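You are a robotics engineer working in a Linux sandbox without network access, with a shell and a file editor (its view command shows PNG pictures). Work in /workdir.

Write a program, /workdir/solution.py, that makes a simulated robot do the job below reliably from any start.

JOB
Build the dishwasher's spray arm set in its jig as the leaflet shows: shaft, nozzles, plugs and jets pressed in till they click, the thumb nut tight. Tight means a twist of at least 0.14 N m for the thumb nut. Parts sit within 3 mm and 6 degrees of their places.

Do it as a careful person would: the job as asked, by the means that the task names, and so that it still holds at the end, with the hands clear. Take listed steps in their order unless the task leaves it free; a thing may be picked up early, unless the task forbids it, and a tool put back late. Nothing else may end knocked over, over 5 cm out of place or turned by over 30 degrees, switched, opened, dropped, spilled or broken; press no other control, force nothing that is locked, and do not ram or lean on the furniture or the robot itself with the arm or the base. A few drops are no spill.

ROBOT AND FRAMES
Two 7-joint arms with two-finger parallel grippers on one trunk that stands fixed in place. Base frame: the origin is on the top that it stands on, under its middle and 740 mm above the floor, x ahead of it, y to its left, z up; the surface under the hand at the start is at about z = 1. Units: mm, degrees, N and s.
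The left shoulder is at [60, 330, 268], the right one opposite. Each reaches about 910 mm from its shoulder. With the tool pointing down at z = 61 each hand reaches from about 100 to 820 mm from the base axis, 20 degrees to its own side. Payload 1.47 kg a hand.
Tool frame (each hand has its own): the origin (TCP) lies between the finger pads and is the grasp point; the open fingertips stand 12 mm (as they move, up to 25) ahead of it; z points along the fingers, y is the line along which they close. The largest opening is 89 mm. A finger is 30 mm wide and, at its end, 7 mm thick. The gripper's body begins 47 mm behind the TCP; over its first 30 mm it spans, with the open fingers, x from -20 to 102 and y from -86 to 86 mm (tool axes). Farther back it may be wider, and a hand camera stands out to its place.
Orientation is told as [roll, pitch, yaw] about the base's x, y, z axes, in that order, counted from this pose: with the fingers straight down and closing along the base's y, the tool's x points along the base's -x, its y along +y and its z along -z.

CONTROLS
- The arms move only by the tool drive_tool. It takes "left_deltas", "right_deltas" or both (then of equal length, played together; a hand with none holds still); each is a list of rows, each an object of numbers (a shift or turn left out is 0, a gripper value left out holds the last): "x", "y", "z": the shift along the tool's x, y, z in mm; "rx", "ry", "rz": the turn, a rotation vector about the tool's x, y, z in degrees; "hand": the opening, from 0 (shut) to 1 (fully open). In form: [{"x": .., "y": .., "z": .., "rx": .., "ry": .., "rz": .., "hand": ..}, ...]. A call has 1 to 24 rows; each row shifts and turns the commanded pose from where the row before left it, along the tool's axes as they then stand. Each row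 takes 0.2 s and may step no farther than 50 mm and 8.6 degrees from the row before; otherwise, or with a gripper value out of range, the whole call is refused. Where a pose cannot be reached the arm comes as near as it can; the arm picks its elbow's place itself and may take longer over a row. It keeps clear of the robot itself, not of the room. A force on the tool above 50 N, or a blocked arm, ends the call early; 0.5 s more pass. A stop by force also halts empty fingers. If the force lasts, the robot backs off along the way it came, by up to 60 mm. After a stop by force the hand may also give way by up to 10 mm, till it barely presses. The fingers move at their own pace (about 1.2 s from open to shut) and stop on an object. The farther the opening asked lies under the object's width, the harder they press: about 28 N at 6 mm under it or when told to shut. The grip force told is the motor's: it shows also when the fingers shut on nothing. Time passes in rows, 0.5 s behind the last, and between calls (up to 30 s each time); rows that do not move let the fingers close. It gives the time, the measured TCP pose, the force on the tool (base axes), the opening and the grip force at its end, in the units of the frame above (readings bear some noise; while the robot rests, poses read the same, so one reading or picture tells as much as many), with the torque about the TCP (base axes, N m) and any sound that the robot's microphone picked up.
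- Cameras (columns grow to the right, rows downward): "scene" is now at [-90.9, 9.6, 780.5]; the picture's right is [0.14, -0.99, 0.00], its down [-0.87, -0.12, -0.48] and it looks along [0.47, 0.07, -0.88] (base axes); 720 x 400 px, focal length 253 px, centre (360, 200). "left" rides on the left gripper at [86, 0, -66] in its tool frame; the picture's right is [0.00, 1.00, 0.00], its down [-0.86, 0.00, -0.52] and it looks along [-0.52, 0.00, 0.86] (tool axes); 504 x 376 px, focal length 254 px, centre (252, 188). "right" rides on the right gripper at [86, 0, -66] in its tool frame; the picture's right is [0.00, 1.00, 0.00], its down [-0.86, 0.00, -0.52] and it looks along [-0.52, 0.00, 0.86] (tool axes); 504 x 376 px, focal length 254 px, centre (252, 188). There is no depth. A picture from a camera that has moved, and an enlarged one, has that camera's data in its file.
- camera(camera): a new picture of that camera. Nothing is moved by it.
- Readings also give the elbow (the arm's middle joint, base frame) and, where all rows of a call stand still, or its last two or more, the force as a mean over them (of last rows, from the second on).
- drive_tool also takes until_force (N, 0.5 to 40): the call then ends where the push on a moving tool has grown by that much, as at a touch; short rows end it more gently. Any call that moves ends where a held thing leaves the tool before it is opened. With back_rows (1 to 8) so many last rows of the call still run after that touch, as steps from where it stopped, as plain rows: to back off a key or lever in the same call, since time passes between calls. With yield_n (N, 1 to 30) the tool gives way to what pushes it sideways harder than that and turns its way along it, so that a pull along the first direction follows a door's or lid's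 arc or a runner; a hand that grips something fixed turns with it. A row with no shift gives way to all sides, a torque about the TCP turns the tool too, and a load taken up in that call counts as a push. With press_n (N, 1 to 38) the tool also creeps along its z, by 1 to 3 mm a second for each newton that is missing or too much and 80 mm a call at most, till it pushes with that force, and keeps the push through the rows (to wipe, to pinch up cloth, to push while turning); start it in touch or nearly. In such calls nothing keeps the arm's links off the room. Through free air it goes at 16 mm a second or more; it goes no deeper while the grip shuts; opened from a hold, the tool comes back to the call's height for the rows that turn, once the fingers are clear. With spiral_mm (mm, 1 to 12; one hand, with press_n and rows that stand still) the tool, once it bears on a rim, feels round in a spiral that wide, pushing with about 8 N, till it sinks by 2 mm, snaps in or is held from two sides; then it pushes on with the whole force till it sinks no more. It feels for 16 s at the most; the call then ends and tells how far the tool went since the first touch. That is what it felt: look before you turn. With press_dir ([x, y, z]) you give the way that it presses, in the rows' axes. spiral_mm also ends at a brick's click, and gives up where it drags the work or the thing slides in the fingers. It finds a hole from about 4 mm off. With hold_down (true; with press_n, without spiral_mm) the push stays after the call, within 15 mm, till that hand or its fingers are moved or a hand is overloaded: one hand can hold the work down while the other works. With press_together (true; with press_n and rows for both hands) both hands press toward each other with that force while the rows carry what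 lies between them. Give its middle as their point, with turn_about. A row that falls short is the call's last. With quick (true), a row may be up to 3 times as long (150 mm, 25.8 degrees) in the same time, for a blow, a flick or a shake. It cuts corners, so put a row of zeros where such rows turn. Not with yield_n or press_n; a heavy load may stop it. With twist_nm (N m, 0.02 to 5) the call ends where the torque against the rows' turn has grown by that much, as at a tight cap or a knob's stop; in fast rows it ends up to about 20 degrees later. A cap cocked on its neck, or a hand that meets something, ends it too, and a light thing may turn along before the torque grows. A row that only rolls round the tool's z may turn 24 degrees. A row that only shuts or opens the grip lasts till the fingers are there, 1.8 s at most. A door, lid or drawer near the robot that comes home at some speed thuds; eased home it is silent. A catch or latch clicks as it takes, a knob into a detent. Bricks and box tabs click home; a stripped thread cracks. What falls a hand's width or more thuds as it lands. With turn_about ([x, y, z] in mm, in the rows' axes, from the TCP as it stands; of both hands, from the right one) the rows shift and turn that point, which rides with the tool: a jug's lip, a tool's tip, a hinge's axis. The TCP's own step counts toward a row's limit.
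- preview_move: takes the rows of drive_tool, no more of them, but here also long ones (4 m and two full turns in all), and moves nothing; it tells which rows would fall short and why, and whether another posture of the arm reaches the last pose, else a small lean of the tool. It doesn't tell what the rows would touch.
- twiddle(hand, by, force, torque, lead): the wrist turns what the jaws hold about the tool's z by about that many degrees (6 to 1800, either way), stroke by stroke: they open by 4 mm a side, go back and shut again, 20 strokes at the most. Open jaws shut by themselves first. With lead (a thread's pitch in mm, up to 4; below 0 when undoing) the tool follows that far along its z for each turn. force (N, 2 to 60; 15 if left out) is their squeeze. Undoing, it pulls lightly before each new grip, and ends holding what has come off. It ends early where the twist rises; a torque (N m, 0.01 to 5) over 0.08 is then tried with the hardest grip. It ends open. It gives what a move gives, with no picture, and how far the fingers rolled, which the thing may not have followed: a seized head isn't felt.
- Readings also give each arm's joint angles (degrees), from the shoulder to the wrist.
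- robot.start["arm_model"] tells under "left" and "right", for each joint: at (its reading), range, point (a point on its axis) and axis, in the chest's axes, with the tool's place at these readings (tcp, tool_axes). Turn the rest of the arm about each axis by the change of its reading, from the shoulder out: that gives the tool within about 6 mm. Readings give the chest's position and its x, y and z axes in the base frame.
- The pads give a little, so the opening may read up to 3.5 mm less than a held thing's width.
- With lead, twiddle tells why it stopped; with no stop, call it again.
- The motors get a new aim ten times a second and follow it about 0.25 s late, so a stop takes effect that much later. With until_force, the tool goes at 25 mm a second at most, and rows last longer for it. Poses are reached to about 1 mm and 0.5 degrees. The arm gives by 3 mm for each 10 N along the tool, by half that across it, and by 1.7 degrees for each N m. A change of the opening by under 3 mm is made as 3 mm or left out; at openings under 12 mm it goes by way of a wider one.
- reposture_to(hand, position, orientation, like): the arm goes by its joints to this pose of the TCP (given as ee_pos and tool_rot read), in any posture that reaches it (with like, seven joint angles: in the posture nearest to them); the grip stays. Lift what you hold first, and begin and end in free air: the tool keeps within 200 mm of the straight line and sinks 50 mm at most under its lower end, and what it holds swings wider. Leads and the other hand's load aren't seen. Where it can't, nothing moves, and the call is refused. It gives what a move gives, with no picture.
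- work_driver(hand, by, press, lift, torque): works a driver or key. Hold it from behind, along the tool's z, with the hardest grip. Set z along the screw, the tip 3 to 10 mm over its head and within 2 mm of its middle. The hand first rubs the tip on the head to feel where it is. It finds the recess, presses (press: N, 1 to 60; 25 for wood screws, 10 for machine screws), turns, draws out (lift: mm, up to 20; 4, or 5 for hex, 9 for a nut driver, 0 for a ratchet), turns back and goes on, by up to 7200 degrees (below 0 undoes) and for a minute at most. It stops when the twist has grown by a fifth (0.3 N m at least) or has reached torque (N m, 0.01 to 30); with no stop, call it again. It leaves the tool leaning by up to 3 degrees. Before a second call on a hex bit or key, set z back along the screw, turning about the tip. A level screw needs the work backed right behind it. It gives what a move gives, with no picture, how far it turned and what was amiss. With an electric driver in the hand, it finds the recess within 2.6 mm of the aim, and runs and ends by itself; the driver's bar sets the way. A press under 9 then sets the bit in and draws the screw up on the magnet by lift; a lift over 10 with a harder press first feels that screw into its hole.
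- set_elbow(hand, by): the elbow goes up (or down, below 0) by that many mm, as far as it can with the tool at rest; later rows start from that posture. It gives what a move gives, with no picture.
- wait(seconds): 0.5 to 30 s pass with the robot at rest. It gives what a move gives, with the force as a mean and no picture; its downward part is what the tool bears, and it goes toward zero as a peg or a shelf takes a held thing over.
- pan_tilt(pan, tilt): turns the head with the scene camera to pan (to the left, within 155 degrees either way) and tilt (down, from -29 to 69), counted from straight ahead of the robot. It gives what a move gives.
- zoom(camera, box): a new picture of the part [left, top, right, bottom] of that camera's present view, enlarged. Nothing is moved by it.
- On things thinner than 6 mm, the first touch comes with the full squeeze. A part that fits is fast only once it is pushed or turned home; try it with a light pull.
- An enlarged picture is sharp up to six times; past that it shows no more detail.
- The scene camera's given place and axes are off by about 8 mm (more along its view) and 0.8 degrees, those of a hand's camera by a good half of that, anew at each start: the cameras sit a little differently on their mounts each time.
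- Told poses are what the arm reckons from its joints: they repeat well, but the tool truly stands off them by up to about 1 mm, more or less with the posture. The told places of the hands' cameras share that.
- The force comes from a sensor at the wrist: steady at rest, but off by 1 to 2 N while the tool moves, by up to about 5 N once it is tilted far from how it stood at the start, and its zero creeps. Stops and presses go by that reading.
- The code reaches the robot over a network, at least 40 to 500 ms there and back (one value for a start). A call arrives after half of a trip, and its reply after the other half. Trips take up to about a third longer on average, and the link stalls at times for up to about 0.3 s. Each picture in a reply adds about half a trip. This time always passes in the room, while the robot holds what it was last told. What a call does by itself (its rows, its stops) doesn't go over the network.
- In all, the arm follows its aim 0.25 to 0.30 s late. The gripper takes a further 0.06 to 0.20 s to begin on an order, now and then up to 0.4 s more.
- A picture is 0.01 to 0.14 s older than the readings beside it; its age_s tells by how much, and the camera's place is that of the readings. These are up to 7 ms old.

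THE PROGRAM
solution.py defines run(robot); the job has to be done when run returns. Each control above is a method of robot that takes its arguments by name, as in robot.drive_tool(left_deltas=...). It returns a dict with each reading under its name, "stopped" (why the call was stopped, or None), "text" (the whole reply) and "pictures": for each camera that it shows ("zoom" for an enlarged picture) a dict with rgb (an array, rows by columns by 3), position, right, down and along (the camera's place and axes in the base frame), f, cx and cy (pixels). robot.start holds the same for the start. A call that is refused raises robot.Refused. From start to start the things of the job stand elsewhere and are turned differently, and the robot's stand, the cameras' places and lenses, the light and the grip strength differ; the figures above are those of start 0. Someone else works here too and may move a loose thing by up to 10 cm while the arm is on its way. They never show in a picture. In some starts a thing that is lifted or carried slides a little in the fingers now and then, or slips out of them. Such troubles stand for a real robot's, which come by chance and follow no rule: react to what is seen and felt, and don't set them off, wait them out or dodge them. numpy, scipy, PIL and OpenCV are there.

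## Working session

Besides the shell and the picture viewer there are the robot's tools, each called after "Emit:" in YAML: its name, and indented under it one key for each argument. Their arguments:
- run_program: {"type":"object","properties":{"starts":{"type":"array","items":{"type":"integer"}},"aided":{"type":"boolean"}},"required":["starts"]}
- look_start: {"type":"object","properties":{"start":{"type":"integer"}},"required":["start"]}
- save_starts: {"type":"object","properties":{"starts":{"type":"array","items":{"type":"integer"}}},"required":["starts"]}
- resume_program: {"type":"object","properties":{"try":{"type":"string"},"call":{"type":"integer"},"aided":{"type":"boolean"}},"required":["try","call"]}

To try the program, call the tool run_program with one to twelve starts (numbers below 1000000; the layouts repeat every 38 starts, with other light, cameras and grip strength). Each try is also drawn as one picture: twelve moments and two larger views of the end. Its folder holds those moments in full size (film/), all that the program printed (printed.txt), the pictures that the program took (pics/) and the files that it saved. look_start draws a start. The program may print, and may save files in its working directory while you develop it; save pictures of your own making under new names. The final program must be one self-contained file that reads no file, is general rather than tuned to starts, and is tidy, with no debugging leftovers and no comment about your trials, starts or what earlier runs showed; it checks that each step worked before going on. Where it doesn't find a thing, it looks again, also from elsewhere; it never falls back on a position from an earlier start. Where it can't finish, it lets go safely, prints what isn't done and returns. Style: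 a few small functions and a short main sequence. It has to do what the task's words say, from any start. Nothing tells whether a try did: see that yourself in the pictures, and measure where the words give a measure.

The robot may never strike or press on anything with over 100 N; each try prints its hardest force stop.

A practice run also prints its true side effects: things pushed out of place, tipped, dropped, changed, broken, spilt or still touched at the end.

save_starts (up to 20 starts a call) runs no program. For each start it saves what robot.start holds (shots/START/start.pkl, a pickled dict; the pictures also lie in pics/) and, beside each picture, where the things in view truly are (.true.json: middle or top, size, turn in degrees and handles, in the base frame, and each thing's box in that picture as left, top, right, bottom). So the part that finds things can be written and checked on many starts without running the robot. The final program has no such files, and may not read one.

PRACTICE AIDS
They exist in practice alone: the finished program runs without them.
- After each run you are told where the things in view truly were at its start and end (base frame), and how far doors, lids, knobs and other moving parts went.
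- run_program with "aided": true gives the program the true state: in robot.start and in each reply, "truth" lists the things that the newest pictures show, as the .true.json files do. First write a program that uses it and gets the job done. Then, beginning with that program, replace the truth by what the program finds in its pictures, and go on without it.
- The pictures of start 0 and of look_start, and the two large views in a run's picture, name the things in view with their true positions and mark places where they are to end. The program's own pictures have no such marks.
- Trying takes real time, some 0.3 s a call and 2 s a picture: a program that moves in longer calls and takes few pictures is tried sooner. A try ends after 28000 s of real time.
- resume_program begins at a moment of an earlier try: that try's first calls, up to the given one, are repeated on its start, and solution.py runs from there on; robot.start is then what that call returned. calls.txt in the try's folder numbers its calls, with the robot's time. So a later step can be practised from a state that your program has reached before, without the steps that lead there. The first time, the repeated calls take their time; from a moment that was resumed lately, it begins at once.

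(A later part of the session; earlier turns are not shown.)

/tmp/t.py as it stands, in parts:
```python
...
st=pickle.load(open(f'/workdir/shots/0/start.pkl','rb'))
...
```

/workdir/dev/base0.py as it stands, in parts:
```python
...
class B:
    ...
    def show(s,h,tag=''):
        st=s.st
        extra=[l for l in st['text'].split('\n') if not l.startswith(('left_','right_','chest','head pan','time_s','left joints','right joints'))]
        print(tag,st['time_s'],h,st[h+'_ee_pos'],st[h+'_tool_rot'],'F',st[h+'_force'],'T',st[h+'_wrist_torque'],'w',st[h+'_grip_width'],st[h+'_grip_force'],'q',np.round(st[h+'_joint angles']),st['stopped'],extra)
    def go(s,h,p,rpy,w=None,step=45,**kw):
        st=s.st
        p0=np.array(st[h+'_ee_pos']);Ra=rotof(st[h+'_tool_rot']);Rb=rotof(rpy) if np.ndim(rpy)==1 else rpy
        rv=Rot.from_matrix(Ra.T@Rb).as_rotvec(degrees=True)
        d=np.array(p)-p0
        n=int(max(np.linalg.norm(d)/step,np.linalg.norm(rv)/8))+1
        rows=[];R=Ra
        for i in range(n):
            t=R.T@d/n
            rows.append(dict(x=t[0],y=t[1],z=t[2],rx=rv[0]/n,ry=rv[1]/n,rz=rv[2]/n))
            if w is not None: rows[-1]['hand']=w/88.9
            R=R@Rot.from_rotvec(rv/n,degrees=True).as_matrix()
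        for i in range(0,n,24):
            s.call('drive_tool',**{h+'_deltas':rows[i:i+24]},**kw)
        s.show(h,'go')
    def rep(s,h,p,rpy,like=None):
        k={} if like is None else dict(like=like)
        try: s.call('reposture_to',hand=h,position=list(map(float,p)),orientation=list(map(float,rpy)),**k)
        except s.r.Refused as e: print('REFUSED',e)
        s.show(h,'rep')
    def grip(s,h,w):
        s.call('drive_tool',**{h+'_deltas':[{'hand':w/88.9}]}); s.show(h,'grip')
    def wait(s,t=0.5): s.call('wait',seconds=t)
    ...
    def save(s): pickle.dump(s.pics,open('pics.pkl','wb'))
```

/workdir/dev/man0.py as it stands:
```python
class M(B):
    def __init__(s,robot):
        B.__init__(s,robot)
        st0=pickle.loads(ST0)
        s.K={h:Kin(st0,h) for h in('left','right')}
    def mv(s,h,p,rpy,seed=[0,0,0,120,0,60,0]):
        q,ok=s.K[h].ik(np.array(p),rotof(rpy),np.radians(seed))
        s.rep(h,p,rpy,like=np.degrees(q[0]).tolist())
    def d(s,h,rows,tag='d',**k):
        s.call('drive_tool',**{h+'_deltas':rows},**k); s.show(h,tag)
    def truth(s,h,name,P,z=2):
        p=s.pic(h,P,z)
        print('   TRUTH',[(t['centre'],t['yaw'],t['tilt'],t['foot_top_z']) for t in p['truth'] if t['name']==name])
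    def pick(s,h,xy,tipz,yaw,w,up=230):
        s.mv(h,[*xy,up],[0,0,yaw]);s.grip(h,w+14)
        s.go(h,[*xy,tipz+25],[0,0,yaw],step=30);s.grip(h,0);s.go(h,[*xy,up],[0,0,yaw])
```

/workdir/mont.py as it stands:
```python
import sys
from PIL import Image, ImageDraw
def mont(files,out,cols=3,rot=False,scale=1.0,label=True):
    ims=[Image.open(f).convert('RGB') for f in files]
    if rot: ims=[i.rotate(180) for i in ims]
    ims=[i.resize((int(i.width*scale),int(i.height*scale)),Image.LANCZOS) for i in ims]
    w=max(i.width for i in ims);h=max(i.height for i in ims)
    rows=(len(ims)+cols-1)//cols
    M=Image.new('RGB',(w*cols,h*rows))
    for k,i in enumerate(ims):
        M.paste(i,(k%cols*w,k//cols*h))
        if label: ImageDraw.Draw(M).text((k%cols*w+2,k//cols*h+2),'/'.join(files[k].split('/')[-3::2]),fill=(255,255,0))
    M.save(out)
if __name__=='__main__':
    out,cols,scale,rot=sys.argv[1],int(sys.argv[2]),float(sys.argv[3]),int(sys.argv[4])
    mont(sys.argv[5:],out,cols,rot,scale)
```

Emit:
run_program:
  starts: [0]
  aided: true

```text
start 0: the program ran to its end; ended at 118 s after 59 calls; force stops 0; side effects: none; picture: runs/009_start0/film.png
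truly, at the start (base frame, mm): seal ring middle [529.0, -311.0, 6.0], turned 58.0 degrees; bearing bush middle [518.0, 10.0, 7.0], turned 95.0 degrees; bearing bush middle [251.0, -132.0, 7.0], turned 85.0 degrees; spacer sleeve middle [159.0, -113.0, 12.0], turned -77.0 degrees; wash arm middle [274.0, 103.0, 12.0], turned -88.0 degrees; rinse arm middle [461.0, 132.0, 10.0], turned -94.0 degrees; arm shaft middle [494.0, -186.0, 64.0], turned 48.0 degrees; flush plug middle [498.0, 498.0, 13.0], turned -82.0 degrees; flush plug middle [541.0, 553.0, 13.0], turned 170.0 degrees; wash nozzle middle [303.0, 355.0, 13.0], turned -81.0 degrees; wash nozzle middle [518.0, 351.0, 13.0], turned 98.0 degrees; wash nozzle middle [305.0, 521.0, 13.0], turned -53.0 degrees; wash nozzle middle [603.0, 411.0, 11.0], turned 142.0 degrees; rinse jet middle [440.0, -124.0, 13.0], turned 57.0 degrees; rinse jet middle [399.0, -172.0, 13.0], turned -16.0 degrees; rinse jet middle [548.0, -122.0, 11.0], turned 82.0 degrees
truly, at the end (base frame, mm): bearing bush middle [518.0, 10.0, 7.0], turned 95.0 degrees; spacer sleeve middle [159.0, -113.0, 12.0], turned -77.0 degrees; wash arm middle [370.0, 130.0, 63.0], turned -90.0 degrees; rinse arm middle [461.0, 132.0, 10.0], turned -94.0 degrees; arm shaft middle [370.0, 130.0, 77.0], turned 1.0 degrees; flush plug middle [498.0, 498.0, 13.0], turned -82.0 degrees; flush plug middle [541.0, 553.0, 13.0], turned 170.0 degrees; wash nozzle middle [303.0, 355.0, 13.0], turned -81.0 degrees; wash nozzle middle [518.0, 351.0, 13.0], turned 98.0 degrees; wash nozzle middle [305.0, 521.0, 13.0], turned -53.0 degrees; wash nozzle middle [603.0, 411.0, 11.0], turned 142.0 degrees; rinse jet middle [440.0, -124.0, 13.0], turned 57.0 degrees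; rinse jet middle [399.0, -172.0, 13.0], turned -16.0 degrees; rinse jet middle [548.0, -122.0, 11.0], turned 82.0 degrees; rinse jet middle [138.0, 46.0, 11.0], turned 108.0 degrees; thumb nut middle [117.0, -4.0, 9.0], turned -114.0 degrees
  68.] None []
go 92.8 right [369.8, 129.6, 229.6] [0.1, -0.2, 179.9] F [-0.1, -0.1, 0.2] T [0.02, -0.02, -0.02] w 44.8 0.0 q [ 29.  19.  32.  96. -10.  69.  63.] None []
   TRUTH [([518.0, 10.0, 7.0], 95.0, 0, [2.0, 12.0]), ([370.0, 130.0, 48.0], 83.0, 0, [43.0, 53.0])]
rep 96.2 right [273.5, 102.8, 230.1] [0.2, 0.1, -88.2] F [0.0, 0.1, 0.2] T [-0.01, 0.0, -0.01] w 44.8 0.0 q [ 30.   3.  34. 114.  -2.  64. -27.] None []
grip 97.7 right [273.6, 103.0, 230.1] [0.1, 0.1, -88.2] F [0.1, 0.2, 0.2] T [-0.02, 0.02, 0.0] w 64.1 0.0 q [ 30.   3.  34. 114.  -2.  64. -27.] None []
go 99.9 right [273.7, 103.5, 34.6] [0.0, -0.1, -87.7] F [0.0, 0.5, 0.4] T [-0.07, -0.02, -0.01] w 64.1 0.1 q [ 36.  24.  28. 125. -19.  36. -15.] None []
grip 102.1 right [273.5, 103.1, 34.7] [0.0, -0.1, -87.7] F [-0.7, 0.2, -0.1] T [0.38, 0.04, 0.11] w 50.1 27.7 q [ 36.  24.  28. 125. -19.  36. -15.] None []
go 104.3 right [274.7, 102.8, 229.8] [0.0, -0.1, -88.3] F [0.2, 0.0, -0.8] T [0.02, 0.01, -0.02] w 50.1 27.2 q [ 29.   3.  35. 114.  -2.  64. -27.] None []
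rep 105.7 right [370.3, 130.6, 229.8] [-0.1, -0.2, -90.1] F [-0.1, 0.1, -1.4] T [0.01, -0.04, -0.01] w 50.1 26.9 q [ 29.  19.  31.  95. -10.  69. -27.] None []
go 107.0 right [368.2, 129.4, 178.2] [0.1, 0.0, -90.0] F [-0.1, -0.2, -0.9] T [0.03, -0.03, -0.01] w 50.1 27.3 q [ 29.  21.  31. 102. -12.  61. -26.] None []
   TRUTH [([368.0, 129.0, 156.0], -90.0, 0, [145.0, 166.0])]
go 112.3 right [370.6, 130.1, 92.1] [0.0, 0.0, -90.1] F [-0.2, 0.4, 0.4] T [-0.04, -0.01, -0.01] w 50.1 26.8 q [ 31.  28.  28. 106. -17.  50. -23.] stopped in row 19 (right hand): the force on the tool changed by as much as was asked; the commanded pose now lies on the row's line, as far along as the tool got ["stopped in row 19 (right hand): the force on the tool changed by as much as was asked; the commanded pose now lies on the row's line, as far along as the tool got"]
   TRUTH [([371.0, 130.0, 69.0], -90.0, 0, [59.0, 79.0])]
up 113.9 right [370.4, 130.0, 93.2] [0.0, 0.0, -90.0] F [0.1, 0.1, -1.1] T [-0.02, 0.0, -0.01] w 50.1 27.5 q [ 31.  28.  28. 106. -17.  50. -23.] None []
grip 115.4 right [370.5, 130.1, 93.5] [0.0, 0.0, -90.0] F [0.1, 0.1, 0.1] T [-0.02, 0.01, -0.01] w 69.7 0.2 q [ 31.  28.  28. 106. -17.  50. -23.] None []
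go 117.1 right [369.0, 128.9, 229.1] [0.0, 0.0, -90.1] F [0.0, -0.4, -0.5] T [0.04, 0.0, -0.01] w 69.7 0.0 q [ 29.  18.  31.  96. -10.  68. -27.] None []
   TRUTH [([370.0, 130.0, 63.0], -90.0, 0, [53.0, 73.0])]
128.68392419815063
```

```bash
cd /workdir; d=$(ls -d runs/*|tail -1);  python3 mont.py /tmp/m.png 4 0.9 1 $(ls $d/pics/*.png | tail -n 12); sed 's/ T \[[^]]*\]//; s/ q \[[^]]*\]//' $d/printed.txt | head -48 | cut -c1-420
```

```text
rep 3.1 left [300.1, 560.0, 400.4] [0.1, 0.0, -179.6] F [0.2, 0.1, -0.2] w 88.8 0.1 None []
rep 6.4 right [493.6, -186.2, 260.3] [-0.1, -0.2, -132.1] F [0.1, 0.1, 0.2] w 88.8 0.1 None []
grip 8.3 right [493.7, -186.0, 260.2] [-0.1, -0.2, -132.0] F [-0.1, 0.0, 0.1] w 26.0 0.0 None []
go 10.4 right [494.7, -185.6, 99.5] [0.1, 0.0, -132.0] F [0.0, 0.0, 0.1] w 26.0 0.1 None []
grip 12.1 right [494.6, -185.7, 99.7] [0.1, 0.0, -132.0] F [0.0, -0.1, 0.1] w 12.0 27.6 None []
go 13.7 right [493.9, -186.4, 260.1] [0.1, 0.0, -132.1] F [0.0, -0.2, -1.9] w 12.0 27.9 None []
rep 16.7 right [369.9, 130.6, 259.8] [0.0, -0.2, -179.7] F [-0.1, -0.1, -1.9] w 12.0 28.2 None []
go 18.1 right [369.6, 129.6, 132.3] [0.0, 0.3, 179.8] F [-0.3, -0.1, -1.5] w 12.0 27.4 None []
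   TRUTH [([369.0, 129.0, 96.0], 0.0, 0, [34.0, 157.0])]
spiral 37.3 right [370.2, 130.7, 111.8] [-0.1, 0.4, -179.5] F [-0.7, -2.3, 8.0] w 12.0 27.7 None ['the right tool went since the first touch: [0.3, 0.4, -1.2]']
   TRUTH [([370.0, 131.0, 77.0], 1.0, 0, [15.0, 138.0])]
up 39.0 right [369.5, 130.6, 111.6] [-0.1, 0.6, 179.7] F [0.6, -0.3, 2.9] w 12.0 28.1 None []
grip 40.9 right [369.3, 130.3, 111.7] [-0.1, 0.6, 179.7] F [-0.2, 0.1, 0.1] w 40.3 0.0 None []
go 42.4 right [368.6, 130.3, 226.6] [0.2, -0.2, 179.8] F [0.0, -0.1, -0.2] w 40.3 0.1 None []
   TRUTH [([369.0, 130.0, 77.0], 1.0, 0, [15.0, 139.0])]
rep 45.3 right [529.3, -311.9, 230.0] [0.0, 0.1, 179.8] F [0.0, 0.2, 0.2] w 40.3 0.0 None []
grip 46.9 right [529.2, -311.4, 229.8] [0.1, 0.1, 179.8] F [0.0, 0.4, 0.2] w 43.1 0.2 None []
go 49.2 right [528.3, -311.1, 28.9] [0.0, -0.2, -179.7] F [0.1, 0.0, 0.0] w 43.1 0.2 None []
grip 50.9 right [528.2, -310.9, 29.3] [0.1, -0.1, -179.7] F [0.0, -0.3, 0.8] w 27.7 27.4 None []
go 52.8 right [528.3, -311.2, 229.0] [-0.4, 0.1, 179.8] F [0.0, 0.2, -0.3] w 27.7 28.0 None []
rep 55.1 right [369.1, 130.2, 229.5] [-0.2, 0.0, -179.9] F [-0.3, 0.2, -0.2] w 27.7 27.8 None []
go 56.3 right [369.5, 129.5, 173.0] [0.1, 0.2, -179.9] F [-0.1, 0.1, -0.1] w 27.7 27.8 None []
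   TRUTH [([371.0, 129.0, 149.0], 59.0, 1, [145.0, 154.0])]
go 60.3 right [369.1, 129.5, 109.8] [0.2, -0.3, 179.7] F [-0.3, 0.3, 0.1] w 27.7 28.5 None []
   TRUTH [([370.0, 129.0, 87.0], 58.0, 1, [83.0, 91.0])]
go 63.4 right [369.2, 130.5, 92.0] [0.1, -0.1, 179.9] F [-0.4, 0.0, 1.0] w 27.7 27.3 stopped in row 8 (right hand): the force on the tool changed by as much as was asked; the commanded pose now lies on the row's line, as far along as the tool got ["stopped in row 8 (right hand): the force on the tool changed by as much as was asked; the commanded pose now lies on the row's line, as far along as the tool got"]
up 64.5 right [369.0, 130.3, 96.2] [0.1, -0.1, 179.9] F [-0.2, 0.3, 0.2] w 27.7 28.4 None []
grip 66.0 right [369.0, 130.4, 96.0] [0.1, -0.1, 179.9] F [-0.3, 0.2, 0.2] w 44.8 0.1 None []
go 67.5 right [368.9, 128.8, 229.3] [-0.2, 0.1, 179.9] F [0.0, -0.2, 0.3] w 44.8 0.0 None []
   TRUTH [([370.0, 131.0, 39.0], 59.0, 0, [35.0, 43.0])]
rep 70.3 right [250.9, -132.2, 230.1] [0.0, 0.1, 179.9] F [0.1, 0.2, 0.3] w 44.8 0.2 None []
grip 71.9 right [250.8, -132.2, 229.9] [0.1, 0.1, -180.0] F [-0.1, 0.3, 0.1] w 37.5 0.2 None []
go 74.1 right [251.0, -131.6, 29.5] [0.1, 0.0, -180.0] F [-0.3, 0.3, 0.1] w 37.5 0.1 None []
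grip 75.8 right [251.0, -131.5, 29.5] [0.1, 0.1, -180.0] F [-0.4, 0.3, 0.3] w 24.1 28.5 None []
go 77.7 right [251.0, -133.0, 228.6] [-0.1, -0.3, -179.9] F [0.0, 0.0, -0.1] w 24.1 27.6 None []
rep 80.0 right [370.0, 130.1, 229.7] [0.0, 0.2, 179.9] F [0.0, 0.0, 0.1] w 24.1 28.1 None []
go 81.5 right [368.7, 130.0, 172.3] [0.1, -0.2, 179.9] F [0.1, 0.1, 0.0] w 24.1 27.6 None []
   TRUTH [([518.0, 10.0, 7.0], 95.0, 0, [2.0, 12.0]), ([368.0, 130.0, 150.0], 85.0, 0, [145.0, 155.0])]
go 85.5 right [369.8, 130.0, 109.6] [-0.4, 0.1, -179.6] F [0.0, 0.0, 0.0] w 24.1 28.0 None []
   TRUTH [([518.0, 10.0, 7.0], 95.0, 0, [2.0, 12.0]), ([369.0, 130.0, 88.0], 85.0, 0, [83.0, 93.0])]
go 88.5 right [370.1, 130.1, 91.8] [0.1, 0.2, 179.9] F [-0.3, 0.1, 0.6] w 24.1 27.7 stopped in row 8 (right hand): the force on the tool changed by as much as was asked; the commanded pose now lies on the row's line, as far along as the tool got ["stopped in row 8 (right hand): the force on the tool changed by as much as was asked; the commanded pose now lies on the row's line, as far along as the tool got"]
up 89.6 right [370.2, 129.7, 96.2] [0.0, 0.2, 179.9] F [-0.1, 0.2, -0.1] w 24.1 28.2 None []
grip 91.1 right [370.1, 129.8, 96.1] [0.1, 0.2, 179.9] F [-0.1, 0.1, -0.1] w 44.8 0.2 None []
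go 92.8 right [369.8, 129.6, 229.6] [0.1, -0.2, 179.9] F [-0.1, -0.1, 0.2] w 44.8 0.0 None []
   TRUTH [([518.0, 10.0, 7.0], 95.0, 0, [2.0, 12.0]), ([370.0, 130.0, 48.0], 83.0, 0, [43.0, 53.0])]
rep 96.2 right [273.5, 102.8, 230.1] [0.2, 0.1, -88.2] F [0.0, 0.1, 0.2] w 44.8 0.0 None []
grip 97.7 right [273.6, 103.0, 230.1] [0.1, 0.1, -88.2] F [0.1, 0.2, 0.2] w 64.1 0.0 None []
go 99.9 right [273.7, 103.5, 34.6] [0.0, -0.1, -87.7] F [0.0, 0.5, 0.4] w 64.1 0.1 None []
```

View /tmp/m.png

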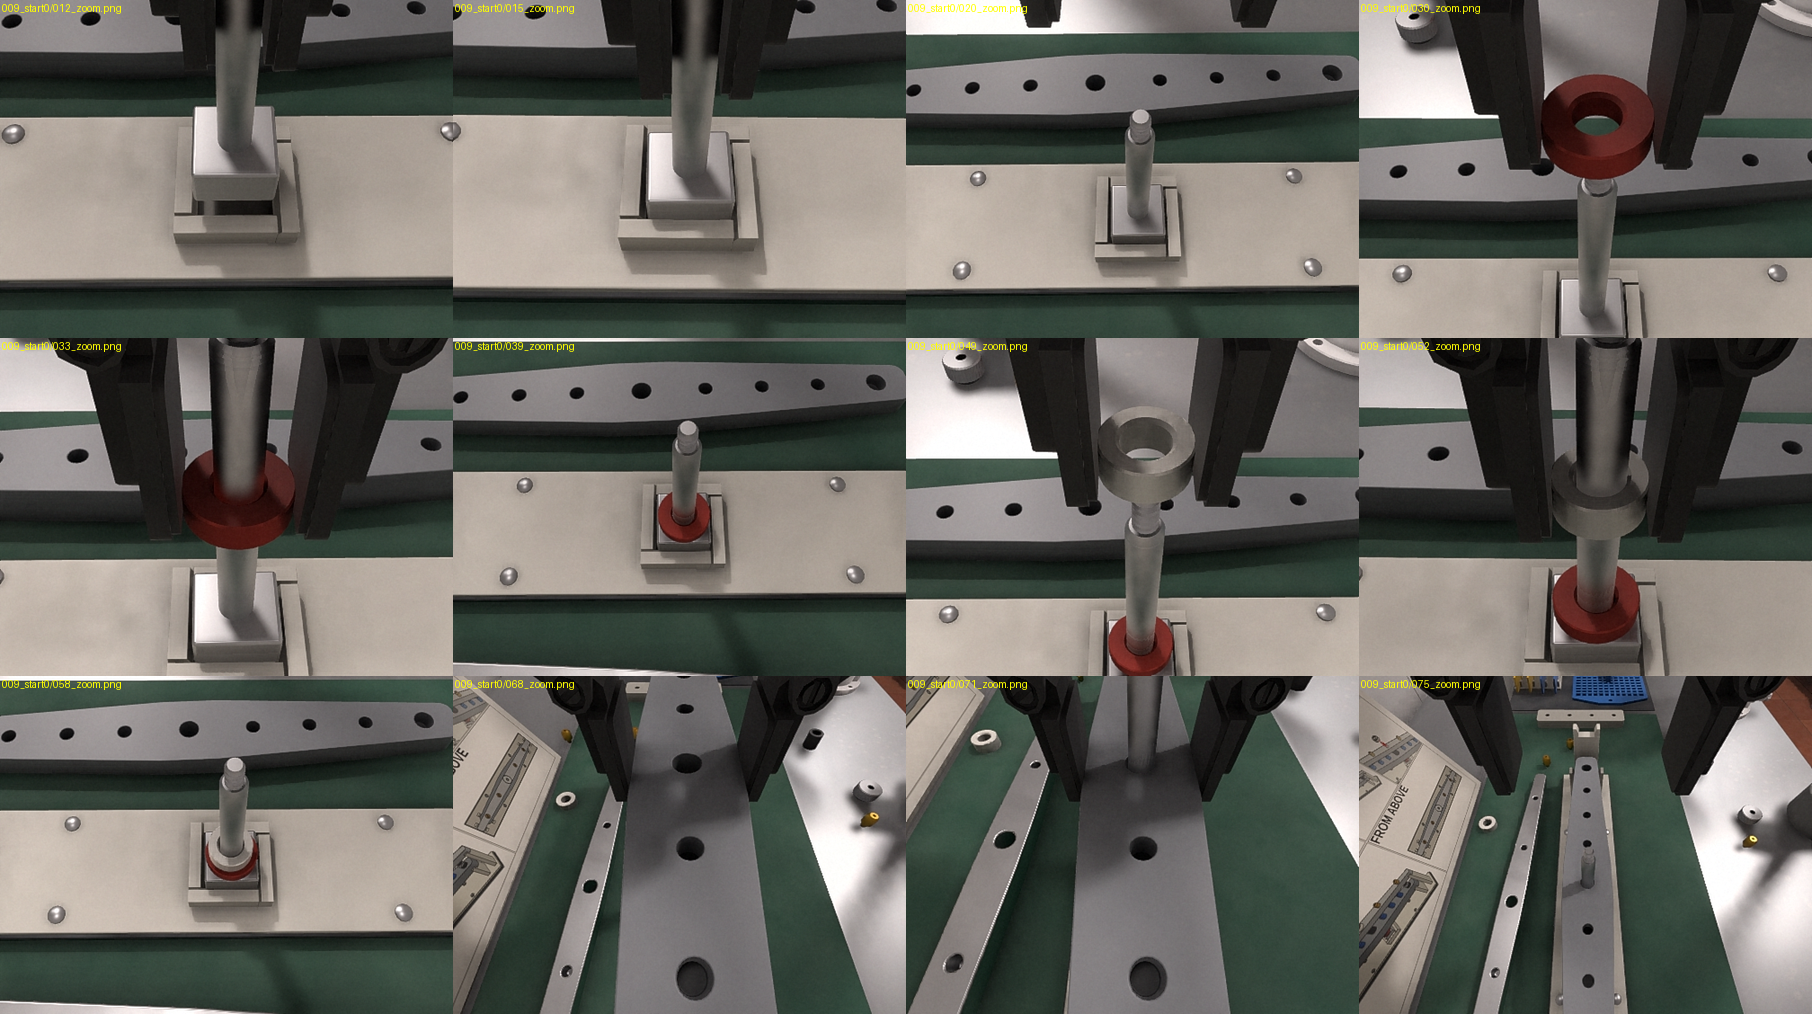

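```bash
cd /workdir; sed -i "s/print(tag,st\['time_s'\].*/print(tag,st['time_s'],h[0],st[h+'_ee_pos'],st[h+'_tool_rot'],'F',st[h+'_force'],'w',st[h+'_grip_width'],st[h+'_grip_force'],[e[:230] for e in extra] or '')/; s/        s.show(h,'go')/        if kw or s.st['stopped'] or 'short' in s.st['text']: s.show(h,'go')/; s/        s.show(h,'rep')/        if s.st['stopped']: s.show(h,'rep')/" dev/base0.py
cat dev/base0.py dev/kin0.py dev/st0.py dev/man0.py > solution.py; cat >> solution.py <<'E'
def run(robot):
    b=M(robot); t0=time.time(); h='right'; J=[369.8,130]
    b.wait()
    b.grip(h,0);b.go(h,[*J,139+25+3],[0,0,270])
    for i in range(8): b.d(h,[{'z':1.5}],'push')
    print(b.st.keys())
    b.go(h,[*J,230],[0,0,270]);b.grip(h,50);b.truth(h,'arm shaft',[*J,100])
    b.mv(h,[350,-250,250],[0,0,180])
    h='left'
    for k,(name,xy,w,hole) in enumerate((('wash nozzle',[303,355],16,46),('wash nozzle',[305,521],16,86),('flush plug',[498,498],21,168))):
        H=[369.8+(k==1)*1.5,130+hole]
        b.pick(h,xy,12,180,w,200)
        b.mv(h,[*H,200],[0,0,180]);b.go(h,[*H,72+35+8],[0,0,180]);b.truth(h,name,[*H,80],3)
        if k==0:
            b.go(h,[*H,72+28+3],[0,0,180],step=3)
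            for i in range(7): b.d(h,[{'z':1.5}],'push')
        else:
            b.go(h,[*H,72+25],[0,0,180],step=2,until_force=4)
            b.d(h,[{'z':0}]*6,'press',press_n=28)
        b.truth(h,name,[*H,80],3)
        b.go(h,[*H,72+28],[0,0,180]);b.show(h,'relax')
        b.d(h,[{'z':-1.5}],'pull')
        b.grip(h,35);b.go(h,[*H,200],[0,0,180]);b.truth(h,name,[*H,80],3)
    b.mv(h,[300,500,300],[0,0,180])
    h='right'
    b.pick(h,[159,-113],10,180,22);name='spacer sleeve'
    b.mv(h,[*J,230],[0,0,180]);b.go(h,[*J,137+35+8],[0,0,180]);b.truth(h,name,[*J,140])
    b.go(h,[*J,100],[0,0,180],step=5,until_force=6);b.truth(h,name,[*J,90])
    b.grip(h,45);b.go(h,[*J,230],[0,0,180])
    b.pick(h,[461,132],8,266,29)
    b.mv(h,[*J,230],[0,0,270]);b.go(h,[*J,137+33+8],[0,0,270]);b.truth(h,'rinse arm',[*J,140],1)
    b.go(h,[*J,115],[0,0,270],step=5,until_force=6);b.truth(h,'rinse arm',[*J,90],1)
    b.grip(h,50);b.go(h,[*J,230],[0,0,270]);b.truth(h,'rinse arm',[*J,60],1)
    H=[369.8,130-76];name='rinse jet'
    b.pick(h,[399,-172],12,180,14,220)
    b.mv(h,[*H,220],[0,0,180]);b.go(h,[*H,112+35+8],[0,0,180]);b.truth(h,name,[*H,120],3)
    b.go(h,[*H,112+25],[0,0,180],step=2,until_force=4)
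    b.d(h,[{'z':1}]*10,'press',until_force=22);b.truth(h,name,[*H,120],3)
    b.grip(h,35);b.go(h,[*H,230],[0,0,180]);b.truth(h,name,[*H,120],3)
    b.pick(h,[518,10],4,0,24);name='bearing bush'
    b.mv(h,[*J,230],[0,0,180]);b.go(h,[*J,137+27+8],[0,0,180])
    b.go(h,[*J,130],[0,0,180],step=5,until_force=6);b.truth(h,name,[*J,120])
    b.grip(h,45);b.go(h,[*J,230],[0,0,180])
    b.save();print(time.time()-t0)
E
```

```text
(no output)
```

Emit:
resume_program:
  try: "009_start0"
  call: 59
  aided: true

```text
start 0: the program ran to its end; ended at 308 s after 120 calls; force stops 0; side effects: none; picture: runs/010_start0/film.png
truly, at the start (base frame, mm): seal ring middle [529.0, -311.0, 6.0], turned 58.0 degrees; bearing bush middle [518.0, 10.0, 7.0], turned 95.0 degrees; bearing bush middle [251.0, -132.0, 7.0], turned 85.0 degrees; spacer sleeve middle [159.0, -113.0, 12.0], turned -77.0 degrees; wash arm middle [274.0, 103.0, 12.0], turned -88.0 degrees; rinse arm middle [461.0, 132.0, 10.0], turned -94.0 degrees; arm shaft middle [494.0, -186.0, 64.0], turned 48.0 degrees; flush plug middle [498.0, 498.0, 13.0], turned -82.0 degrees; flush plug middle [541.0, 553.0, 13.0], turned 170.0 degrees; wash nozzle middle [303.0, 355.0, 13.0], turned -81.0 degrees; wash nozzle middle [518.0, 351.0, 13.0], turned 98.0 degrees; wash nozzle middle [305.0, 521.0, 13.0], turned -53.0 degrees; wash nozzle middle [603.0, 411.0, 11.0], turned 142.0 degrees; rinse jet middle [440.0, -124.0, 13.0], turned 57.0 degrees; rinse jet middle [399.0, -172.0, 13.0], turned -16.0 degrees; rinse jet middle [548.0, -122.0, 11.0], turned 82.0 degrees
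truly, at the end (base frame, mm): bearing bush middle [369.0, 130.0, 117.0], turned -83.0 degrees; spacer sleeve middle [114.0, -77.0, 12.0], turned -129.0 degrees; wash arm middle [370.0, 131.0, 62.0], turned -90.0 degrees; rinse arm middle [370.0, 129.0, 104.0], turned -90.0 degrees; arm shaft middle [370.0, 130.0, 76.0], turned 1.0 degrees; flush plug middle [370.0, 298.0, 75.0], turned -82.0 degrees; flush plug middle [541.0, 553.0, 13.0], turned 170.0 degrees; wash nozzle middle [433.0, 192.0, 10.0], turned 66.0 degrees; wash nozzle middle [518.0, 351.0, 13.0], turned 98.0 degrees; wash nozzle middle [231.0, 411.0, 13.0], turned -54.0 degrees; wash nozzle middle [360.0, 216.0, 80.0], turned -90.0 degrees; wash nozzle middle [603.0, 411.0, 11.0], turned 142.0 degrees; rinse jet middle [440.0, -124.0, 13.0], turned 57.0 degrees; rinse jet middle [370.0, 54.0, 115.0], turned -14.0 degrees; rinse jet middle [548.0, -122.0, 11.0], turned 82.0 degrees; thumb nut middle [117.0, -4.0, 9.0], turned -114.0 degrees
0, 12.0], -129.0, 0, [0.0, 24.0])]
grip 237.1 r [369.6, 130.1, 161.5] [0.0, 0.1, 180.0] F [-0.2, -0.2, 0.4] w 44.8 0.1 
grip 243.0 r [460.7, 131.6, 229.9] [0.0, 0.1, -94.1] F [-0.2, -0.1, 0.4] w 42.0 0.0 
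grip 247.0 r [460.6, 131.9, 33.2] [0.0, 0.1, -94.1] F [-1.1, 0.0, 0.5] w 29.1 27.5 
   TRUTH [([369.0, 130.0, 154.0], -89.0, 0, [146.0, 162.0])]
go 255.8 r [369.6, 130.1, 127.2] [-0.1, -0.2, -90.1] F [-0.4, -0.2, -1.1] w 28.8 27.7 ["stopped in row 13 (right hand): the force on the tool changed by as much as was asked; the commanded pose now lies on the row's line, as far along as the tool got"]
   TRUTH [([370.0, 130.0, 104.0], -90.0, 0, [96.0, 112.0])]
grip 258.1 r [369.6, 130.1, 127.4] [-0.1, -0.1, -90.1] F [0.0, 0.0, 0.2] w 49.6 0.1 
   TRUTH [([370.0, 130.0, 104.0], -90.0, 0, [96.0, 112.0])]
grip 263.6 r [398.8, -171.6, 219.9] [0.2, 0.1, 180.0] F [0.0, 0.1, 0.2] w 27.7 0.1 
grip 267.6 r [398.6, -171.5, 37.6] [-0.2, -0.2, 180.0] F [0.0, -0.2, 0.3] w 14.0 27.8 
   TRUTH [([440.0, -124.0, 13.0], 57.0, 0, [2.0, 23.0]), ([372.0, 54.0, 130.0], -14.0, 1, [119.0, 141.0]), ([548.0, -122.0, 11.0], 82.0, 0, [0.0, 21.0])]
go 276.0 r [369.6, 54.0, 140.9] [0.1, 0.1, -179.8] F [-0.3, 0.7, 1.2] w 14.0 28.0 ["stopped in row 10 (right hand): the force on the tool changed by as much as was asked; the commanded pose now lies on the row's line, as far along as the tool got"]
press 278.9 r [369.6, 54.6, 139.5] [0.1, 0.3, -179.8] F [-6.0, -5.4, 18.1] w 14.0 27.9 ['heard: snap']
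   TRUTH [([440.0, -124.0, 13.0], 57.0, 0, [2.0, 23.0]), ([371.0, 55.0, 115.0], -14.0, 0, [104.0, 125.0]), ([548.0, -122.0, 11.0], 82.0, 0, [0.0, 21.0])]
grip 281.3 r [369.4, 54.3, 139.5] [0.1, 0.1, -179.8] F [-0.1, 0.0, 0.4] w 34.7 0.0 
   TRUTH [([440.0, -124.0, 13.0], 57.0, 0, [2.0, 23.0]), ([370.0, 54.0, 115.0], -14.0, 0, [104.0, 125.0]), ([548.0, -122.0, 11.0], 82.0, 0, [0.0, 21.0])]
grip 289.2 r [518.0, 9.7, 230.1] [0.0, 0.0, 0.0] F [-0.2, -0.1, -0.1] w 37.5 0.0 
grip 293.2 r [518.3, 10.1, 28.4] [0.0, 0.0, 0.1] F [-0.2, 0.0, 0.3] w 24.1 27.5 
go 303.8 r [369.7, 129.8, 146.8] [0.0, 0.1, 180.0] F [-0.5, 0.1, 0.0] w 24.1 28.0 ["stopped in row 7 (right hand): the force on the tool changed by as much as was asked; the commanded pose now lies on the row's line, as far along as the tool got"]
   TRUTH [([370.0, 130.0, 126.0], -85.0, 0, [121.0, 131.0]), ([370.0, 130.0, 47.0], 83.0, 0, [42.0, 52.0])]
grip 305.8 r [369.7, 130.0, 146.9] [0.0, 0.1, -180.0] F [-0.3, 0.1, 0.1] w 44.8 0.0 
258.21041989326477
```

```bash
cd /workdir; d=$(ls -d runs/*|tail -1);  python3 mont.py /tmp/m.png 5 0.75 1 $(ls $d/pics/*.png | tail -n 20); cat $d/printed.txt | head -66 | cut -c1-330
```

```text
grip 121.1 r [369.1, 129.6, 229.9] [0.0, 0.0, -90.1] F [-0.1, -0.1, 0.4] w 0.0 15.9 
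push 123.5 r [369.8, 130.0, 164.9] [0.0, 0.0, -90.1] F [-0.1, -0.1, 0.2] w 0.0 16.0 
push 124.6 r [369.6, 129.9, 164.0] [0.0, 0.0, -90.1] F [-0.2, 0.1, 0.2] w 0.0 15.2 
push 125.7 r [369.9, 129.9, 162.9] [0.0, 0.0, -90.1] F [-0.1, -0.1, 0.3] w 0.0 15.9 
push 126.7 r [370.1, 130.4, 162.8] [0.1, 0.1, -90.1] F [-0.3, -0.2, 3.3] w 0.0 22.1 
push 127.8 r [370.3, 131.1, 162.6] [0.2, 0.1, -90.1] F [-0.3, -0.4, 4.9] w 0.0 22.1 
push 128.8 r [370.3, 131.3, 162.6] [0.2, 0.2, -90.1] F [-0.4, -0.5, 7.5] w 0.0 21.8 
push 129.9 r [370.4, 131.7, 162.4] [0.3, 0.2, -90.1] F [-0.3, -0.6, 8.9] w 0.0 21.8 
push 131.0 r [370.9, 131.7, 162.4] [0.4, 0.4, -90.1] F [-0.2, -0.4, 11.4] w 0.0 21.8 
dict_keys(['stopped', 'text', 'time_s', 'left_ee_pos', 'left_tool_rot', 'left_force', 'left_wrist_torque', 'left_grip_width', 'left_grip_force', 'left_joint angles', 'left_elbow', 'right_ee_pos', 'right_tool_rot', 'right_force', 'right_wrist_torque', 'right_grip_width', 'right_grip_force', 'right_joint angles', 'right_elbow', "r
grip 134.3 r [369.1, 128.7, 222.7] [-0.5, -0.1, -89.5] F [-0.1, 0.1, 0.3] w 49.6 0.2 
   TRUTH [([370.0, 130.0, 77.0], 1.0, 0, [15.0, 138.0])]
grip 141.2 l [302.6, 355.2, 199.6] [0.1, 0.0, 179.9] F [-0.1, 0.4, 0.4] w 30.0 0.2 
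grip 145.1 l [303.6, 354.8, 37.0] [-0.3, -0.1, 179.9] F [0.1, 0.1, -0.1] w 15.7 28.0 
   TRUTH [([370.0, 176.0, 92.0], -81.0, 0, [81.0, 103.0]), ([518.0, 351.0, 13.0], 98.0, 0, [2.0, 24.0]), ([305.0, 521.0, 13.0], -53.0, 0, [2.0, 24.0]), ([603.0, 411.0, 11.0], 142.0, 0, [0.0, 22.0])]
push 154.7 l [371.0, 175.5, 105.8] [0.4, 0.3, -179.9] F [-2.6, 0.0, 9.2] w 15.7 27.6 
push 155.8 l [371.1, 175.5, 105.6] [0.6, 0.2, -179.9] F [-4.5, 1.3, 13.9] w 15.7 28.0 
push 156.9 l [371.3, 175.4, 105.4] [0.6, 0.2, -179.9] F [-5.5, 1.9, 16.1] w 15.7 28.2 
push 158.0 l [370.8, 175.0, 104.1] [0.6, 0.2, -180.0] F [-6.9, 0.8, 16.6] w 15.7 27.8 ['heard: snap']
push 159.1 l [370.8, 174.9, 104.1] [0.7, 0.2, -180.0] F [-7.8, 3.4, 21.3] w 15.7 27.7 
push 160.2 l [371.0, 174.9, 104.0] [0.8, 0.3, 180.0] F [-8.8, 4.1, 23.7] w 15.7 27.8 
push 161.3 l [371.1, 174.8, 103.8] [1.0, 0.4, 179.9] F [-9.9, 5.1, 26.2] w 15.7 27.7 
   TRUTH [([371.0, 174.0, 80.0], -80.0, 2, [69.0, 92.0]), ([518.0, 351.0, 13.0], 98.0, 0, [2.0, 24.0]), ([305.0, 521.0, 13.0], -53.0, 0, [2.0, 24.0]), ([603.0, 411.0, 11.0], 142.0, 0, [0.0, 22.0])]
relax 162.9 l [371.5, 174.4, 104.0] [1.0, 0.4, 179.7] F [-13.2, 5.1, 34.5] w 15.7 27.4 
pull 164.0 l [371.5, 174.4, 104.0] [1.0, 0.4, 179.7] F [-12.3, 4.7, 32.6] w 15.7 27.8 
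grip 166.6 l [371.4, 176.4, 105.5] [1.5, 0.4, 179.8] F [-0.3, 5.4, 3.4] w 33.6 0.0 
   TRUTH [([371.0, 175.0, 83.0], -79.0, 8, [71.0, 96.0]), ([518.0, 351.0, 13.0], 98.0, 0, [2.0, 24.0]), ([305.0, 521.0, 13.0], -53.0, 0, [2.0, 24.0]), ([603.0, 411.0, 11.0], 142.0, 0, [0.0, 22.0])]
grip 172.1 l [305.1, 521.3, 199.6] [-0.1, -0.1, 179.8] F [0.2, 0.1, 0.1] w 29.7 0.1 
grip 175.9 l [304.7, 520.5, 38.0] [0.1, 0.1, -179.7] F [-0.3, 0.1, 0.5] w 15.7 28.3 
   TRUTH [([372.0, 176.0, 83.0], -79.0, 9, [71.0, 96.0]), ([518.0, 351.0, 13.0], 98.0, 0, [2.0, 24.0]), ([372.0, 217.0, 90.0], -53.0, 0, [79.0, 101.0]), ([603.0, 411.0, 11.0], 142.0, 0, [0.0, 22.0])]
go 183.8 l [371.8, 216.7, 107.6] [0.0, 0.0, 180.0] F [-0.4, 0.0, 0.8] w 15.7 28.2 ["stopped in row 6 (left hand): the force on the tool changed by as much as was asked; the commanded pose now lies on the row's line, as far along as the tool got"]
press 185.9 l [376.5, 215.6, 104.3] [-0.1, 0.7, -180.0] F [-4.7, 3.8, 25.3] w 15.7 28.0 
   TRUTH [([380.0, 188.0, 80.0], -39.0, 90, [69.0, 91.0]), ([518.0, 351.0, 13.0], 98.0, 0, [2.0, 24.0]), ([376.0, 216.0, 83.0], -55.0, 8, [71.0, 95.0]), ([603.0, 411.0, 11.0], 142.0, 0, [0.0, 22.0])]
relax 187.4 l [376.3, 215.7, 103.4] [0.5, 1.1, -179.8] F [3.2, 4.0, 26.7] w 15.7 28.0 
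pull 188.5 l [376.1, 215.7, 103.4] [0.5, 1.2, -179.7] F [5.5, 5.5, 23.1] w 15.7 28.1 
grip 190.5 l [375.8, 215.5, 103.3] [0.6, 1.2, -179.7] F [-0.2, -0.3, 0.2] w 34.7 0.1 
   TRUTH [([433.0, 192.0, 10.0], 66.0, 90, [1.0, 19.0]), ([518.0, 351.0, 13.0], 98.0, 0, [2.0, 24.0]), ([359.0, 215.0, 80.0], -90.0, 90, [69.0, 91.0]), ([603.0, 411.0, 11.0], 142.0, 0, [0.0, 22.0])]
grip 197.0 l [498.2, 498.1, 199.8] [0.1, -0.1, 179.9] F [-0.5, -0.2, 0.1] w 34.7 0.1 
grip 200.8 l [497.8, 498.0, 37.5] [0.1, -0.1, -179.7] F [-0.4, 0.1, 0.0] w 20.7 28.5 
   TRUTH [([370.0, 298.0, 91.0], -82.0, 0, [80.0, 102.0]), ([541.0, 553.0, 13.0], 170.0, 0, [2.0, 24.0])]
go 208.2 l [370.3, 298.3, 107.3] [-0.1, 0.1, 179.9] F [-0.1, -0.1, 1.2] w 20.7 27.8 ["stopped in row 7 (left hand): the force on the tool changed by as much as was asked; the commanded pose now lies on the row's line, as far along as the tool got"]
press 210.3 l [371.6, 297.3, 97.2] [0.0, 0.1, 179.9] F [-9.7, -1.1, 25.7] w 20.7 28.0 ['heard: snap']
   TRUTH [([371.0, 297.0, 75.0], -82.0, 0, [64.0, 86.0]), ([541.0, 553.0, 13.0], 170.0, 0, [2.0, 24.0])]
relax 211.9 l [371.4, 297.3, 97.2] [0.1, 0.3, 179.9] F [-3.2, -3.4, 17.3] w 20.7 28.3 
pull 212.9 l [371.4, 297.3, 97.2] [0.1, 0.3, 179.9] F [-1.5, -3.8, 14.5] w 20.7 27.7 
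grip 214.8 l [370.6, 297.6, 97.2] [0.1, 0.2, 179.9] F [-0.3, 0.2, 0.1] w 34.4 0.1 
   TRUTH [([370.0, 298.0, 75.0], -82.0, 0, [64.0, 86.0]), ([541.0, 553.0, 13.0], 170.0, 0, [2.0, 24.0])]
grip 222.0 r [159.0, -113.2, 230.3] [-0.2, 0.0, -179.8] F [-0.2, 0.0, 0.4] w 35.6 0.0 
grip 226.4 r [158.2, -113.3, 34.8] [0.2, 0.2, 179.7] F [-0.1, 0.0, 0.3] w 0.0 22.4 
   TRUTH [([114.0, -77.0, 12.0], -129.0, 0, [0.0, 24.0])]
go 234.9 r [369.6, 130.1, 161.6] [0.0, 0.0, 180.0] F [-0.3, -0.5, 1.2] w 0.0 21.9 ["stopped in row 6 (right hand): the force on the tool changed by as much as was asked; the commanded pose now lies on the row's line, as far along as the tool got"]
   TRUTH [([114.0, -77.0, 12.0], -129.0, 0, [0.0, 24.0])]
grip 237.1 r [369.6, 130.1, 161.5] [0.0, 0.1, 180.0] F [-0.2, -0.2, 0.4] w 44.8 0.1 
grip 243.0 r [460.7, 131.6, 229.9] [0.0, 0.1, -94.1] F [-0.2, -0.1, 0.4] w 42.0 0.0 
grip 247.0 r [460.6, 131.9, 33.2] [0.0, 0.1, -94.1] F [-1.1, 0.0, 0.5] w 29.1 27.5 
   TRUTH [([369.0, 130.0, 154.0], -89.0, 0, [146.0, 162.0])]
go 255.8 r [369.6, 130.1, 127.2] [-0.1, -0.2, -90.1] F [-0.4, -0.2, -1.1] w 28.8 27.7 ["stopped in row 13 (right hand): the force on the tool changed by as much as was asked; the commanded pose now lies on the row's line, as far along as the tool got"]
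   TRUTH [([370.0, 130.0, 104.0], -90.0, 0, [96.0, 112.0])]
grip 258.1 r [369.6, 130.1, 127.4] [-0.1, -0.1, -90.1] F [0.0, 0.0, 0.2] w 49.6 0.1 
   TRUTH [([370.0, 130.0, 104.0], -90.0, 0, [96.0, 112.0])]
grip 263.6 r [398.8, -171.6, 219.9] [0.2, 0.1, 180.0] F [0.0, 0.1, 0.2] w 27.7 0.1 
grip 267.6 r [398.6, -171.5, 37.6] [-0.2, -0.2, 180.0] F [0.0, -0.2, 0.3] w 14.0 27.8 
   TRUTH [([440.0, -124.0, 13.0], 57.0, 0, [2.0, 23.0]), ([372.0, 54.0, 130.0], -14.0, 1, [119.0, 141.0]), ([548.0, -122.0, 11.0], 82.0, 0, [0.0, 21.0])]
go 276.0 r [369.6, 54.0, 140.9] [0.1, 0.1, -179.8] F [-0.3, 0.7, 1.2] w 14.0 28.0 ["stopped in row 10 (right hand): the force on the tool changed by as much as was asked; the commanded pose now lies on the row's line, as far along as the tool got"]
press 278.9 r [369.6, 54.6, 139.5] [0.1, 0.3, -179.8] F [-6.0, -5.4, 18.1] w 14.0 27.9 ['heard: snap']
   TRUTH [([440.0, -124.0, 13.0], 57.0, 0, [2.0, 23.0]), ([371.0, 55.0, 115.0], -14.0, 0, [104.0, 125.0]), ([548.0, -122.0, 11.0], 82.0, 0, [0.0, 21.0])]
```

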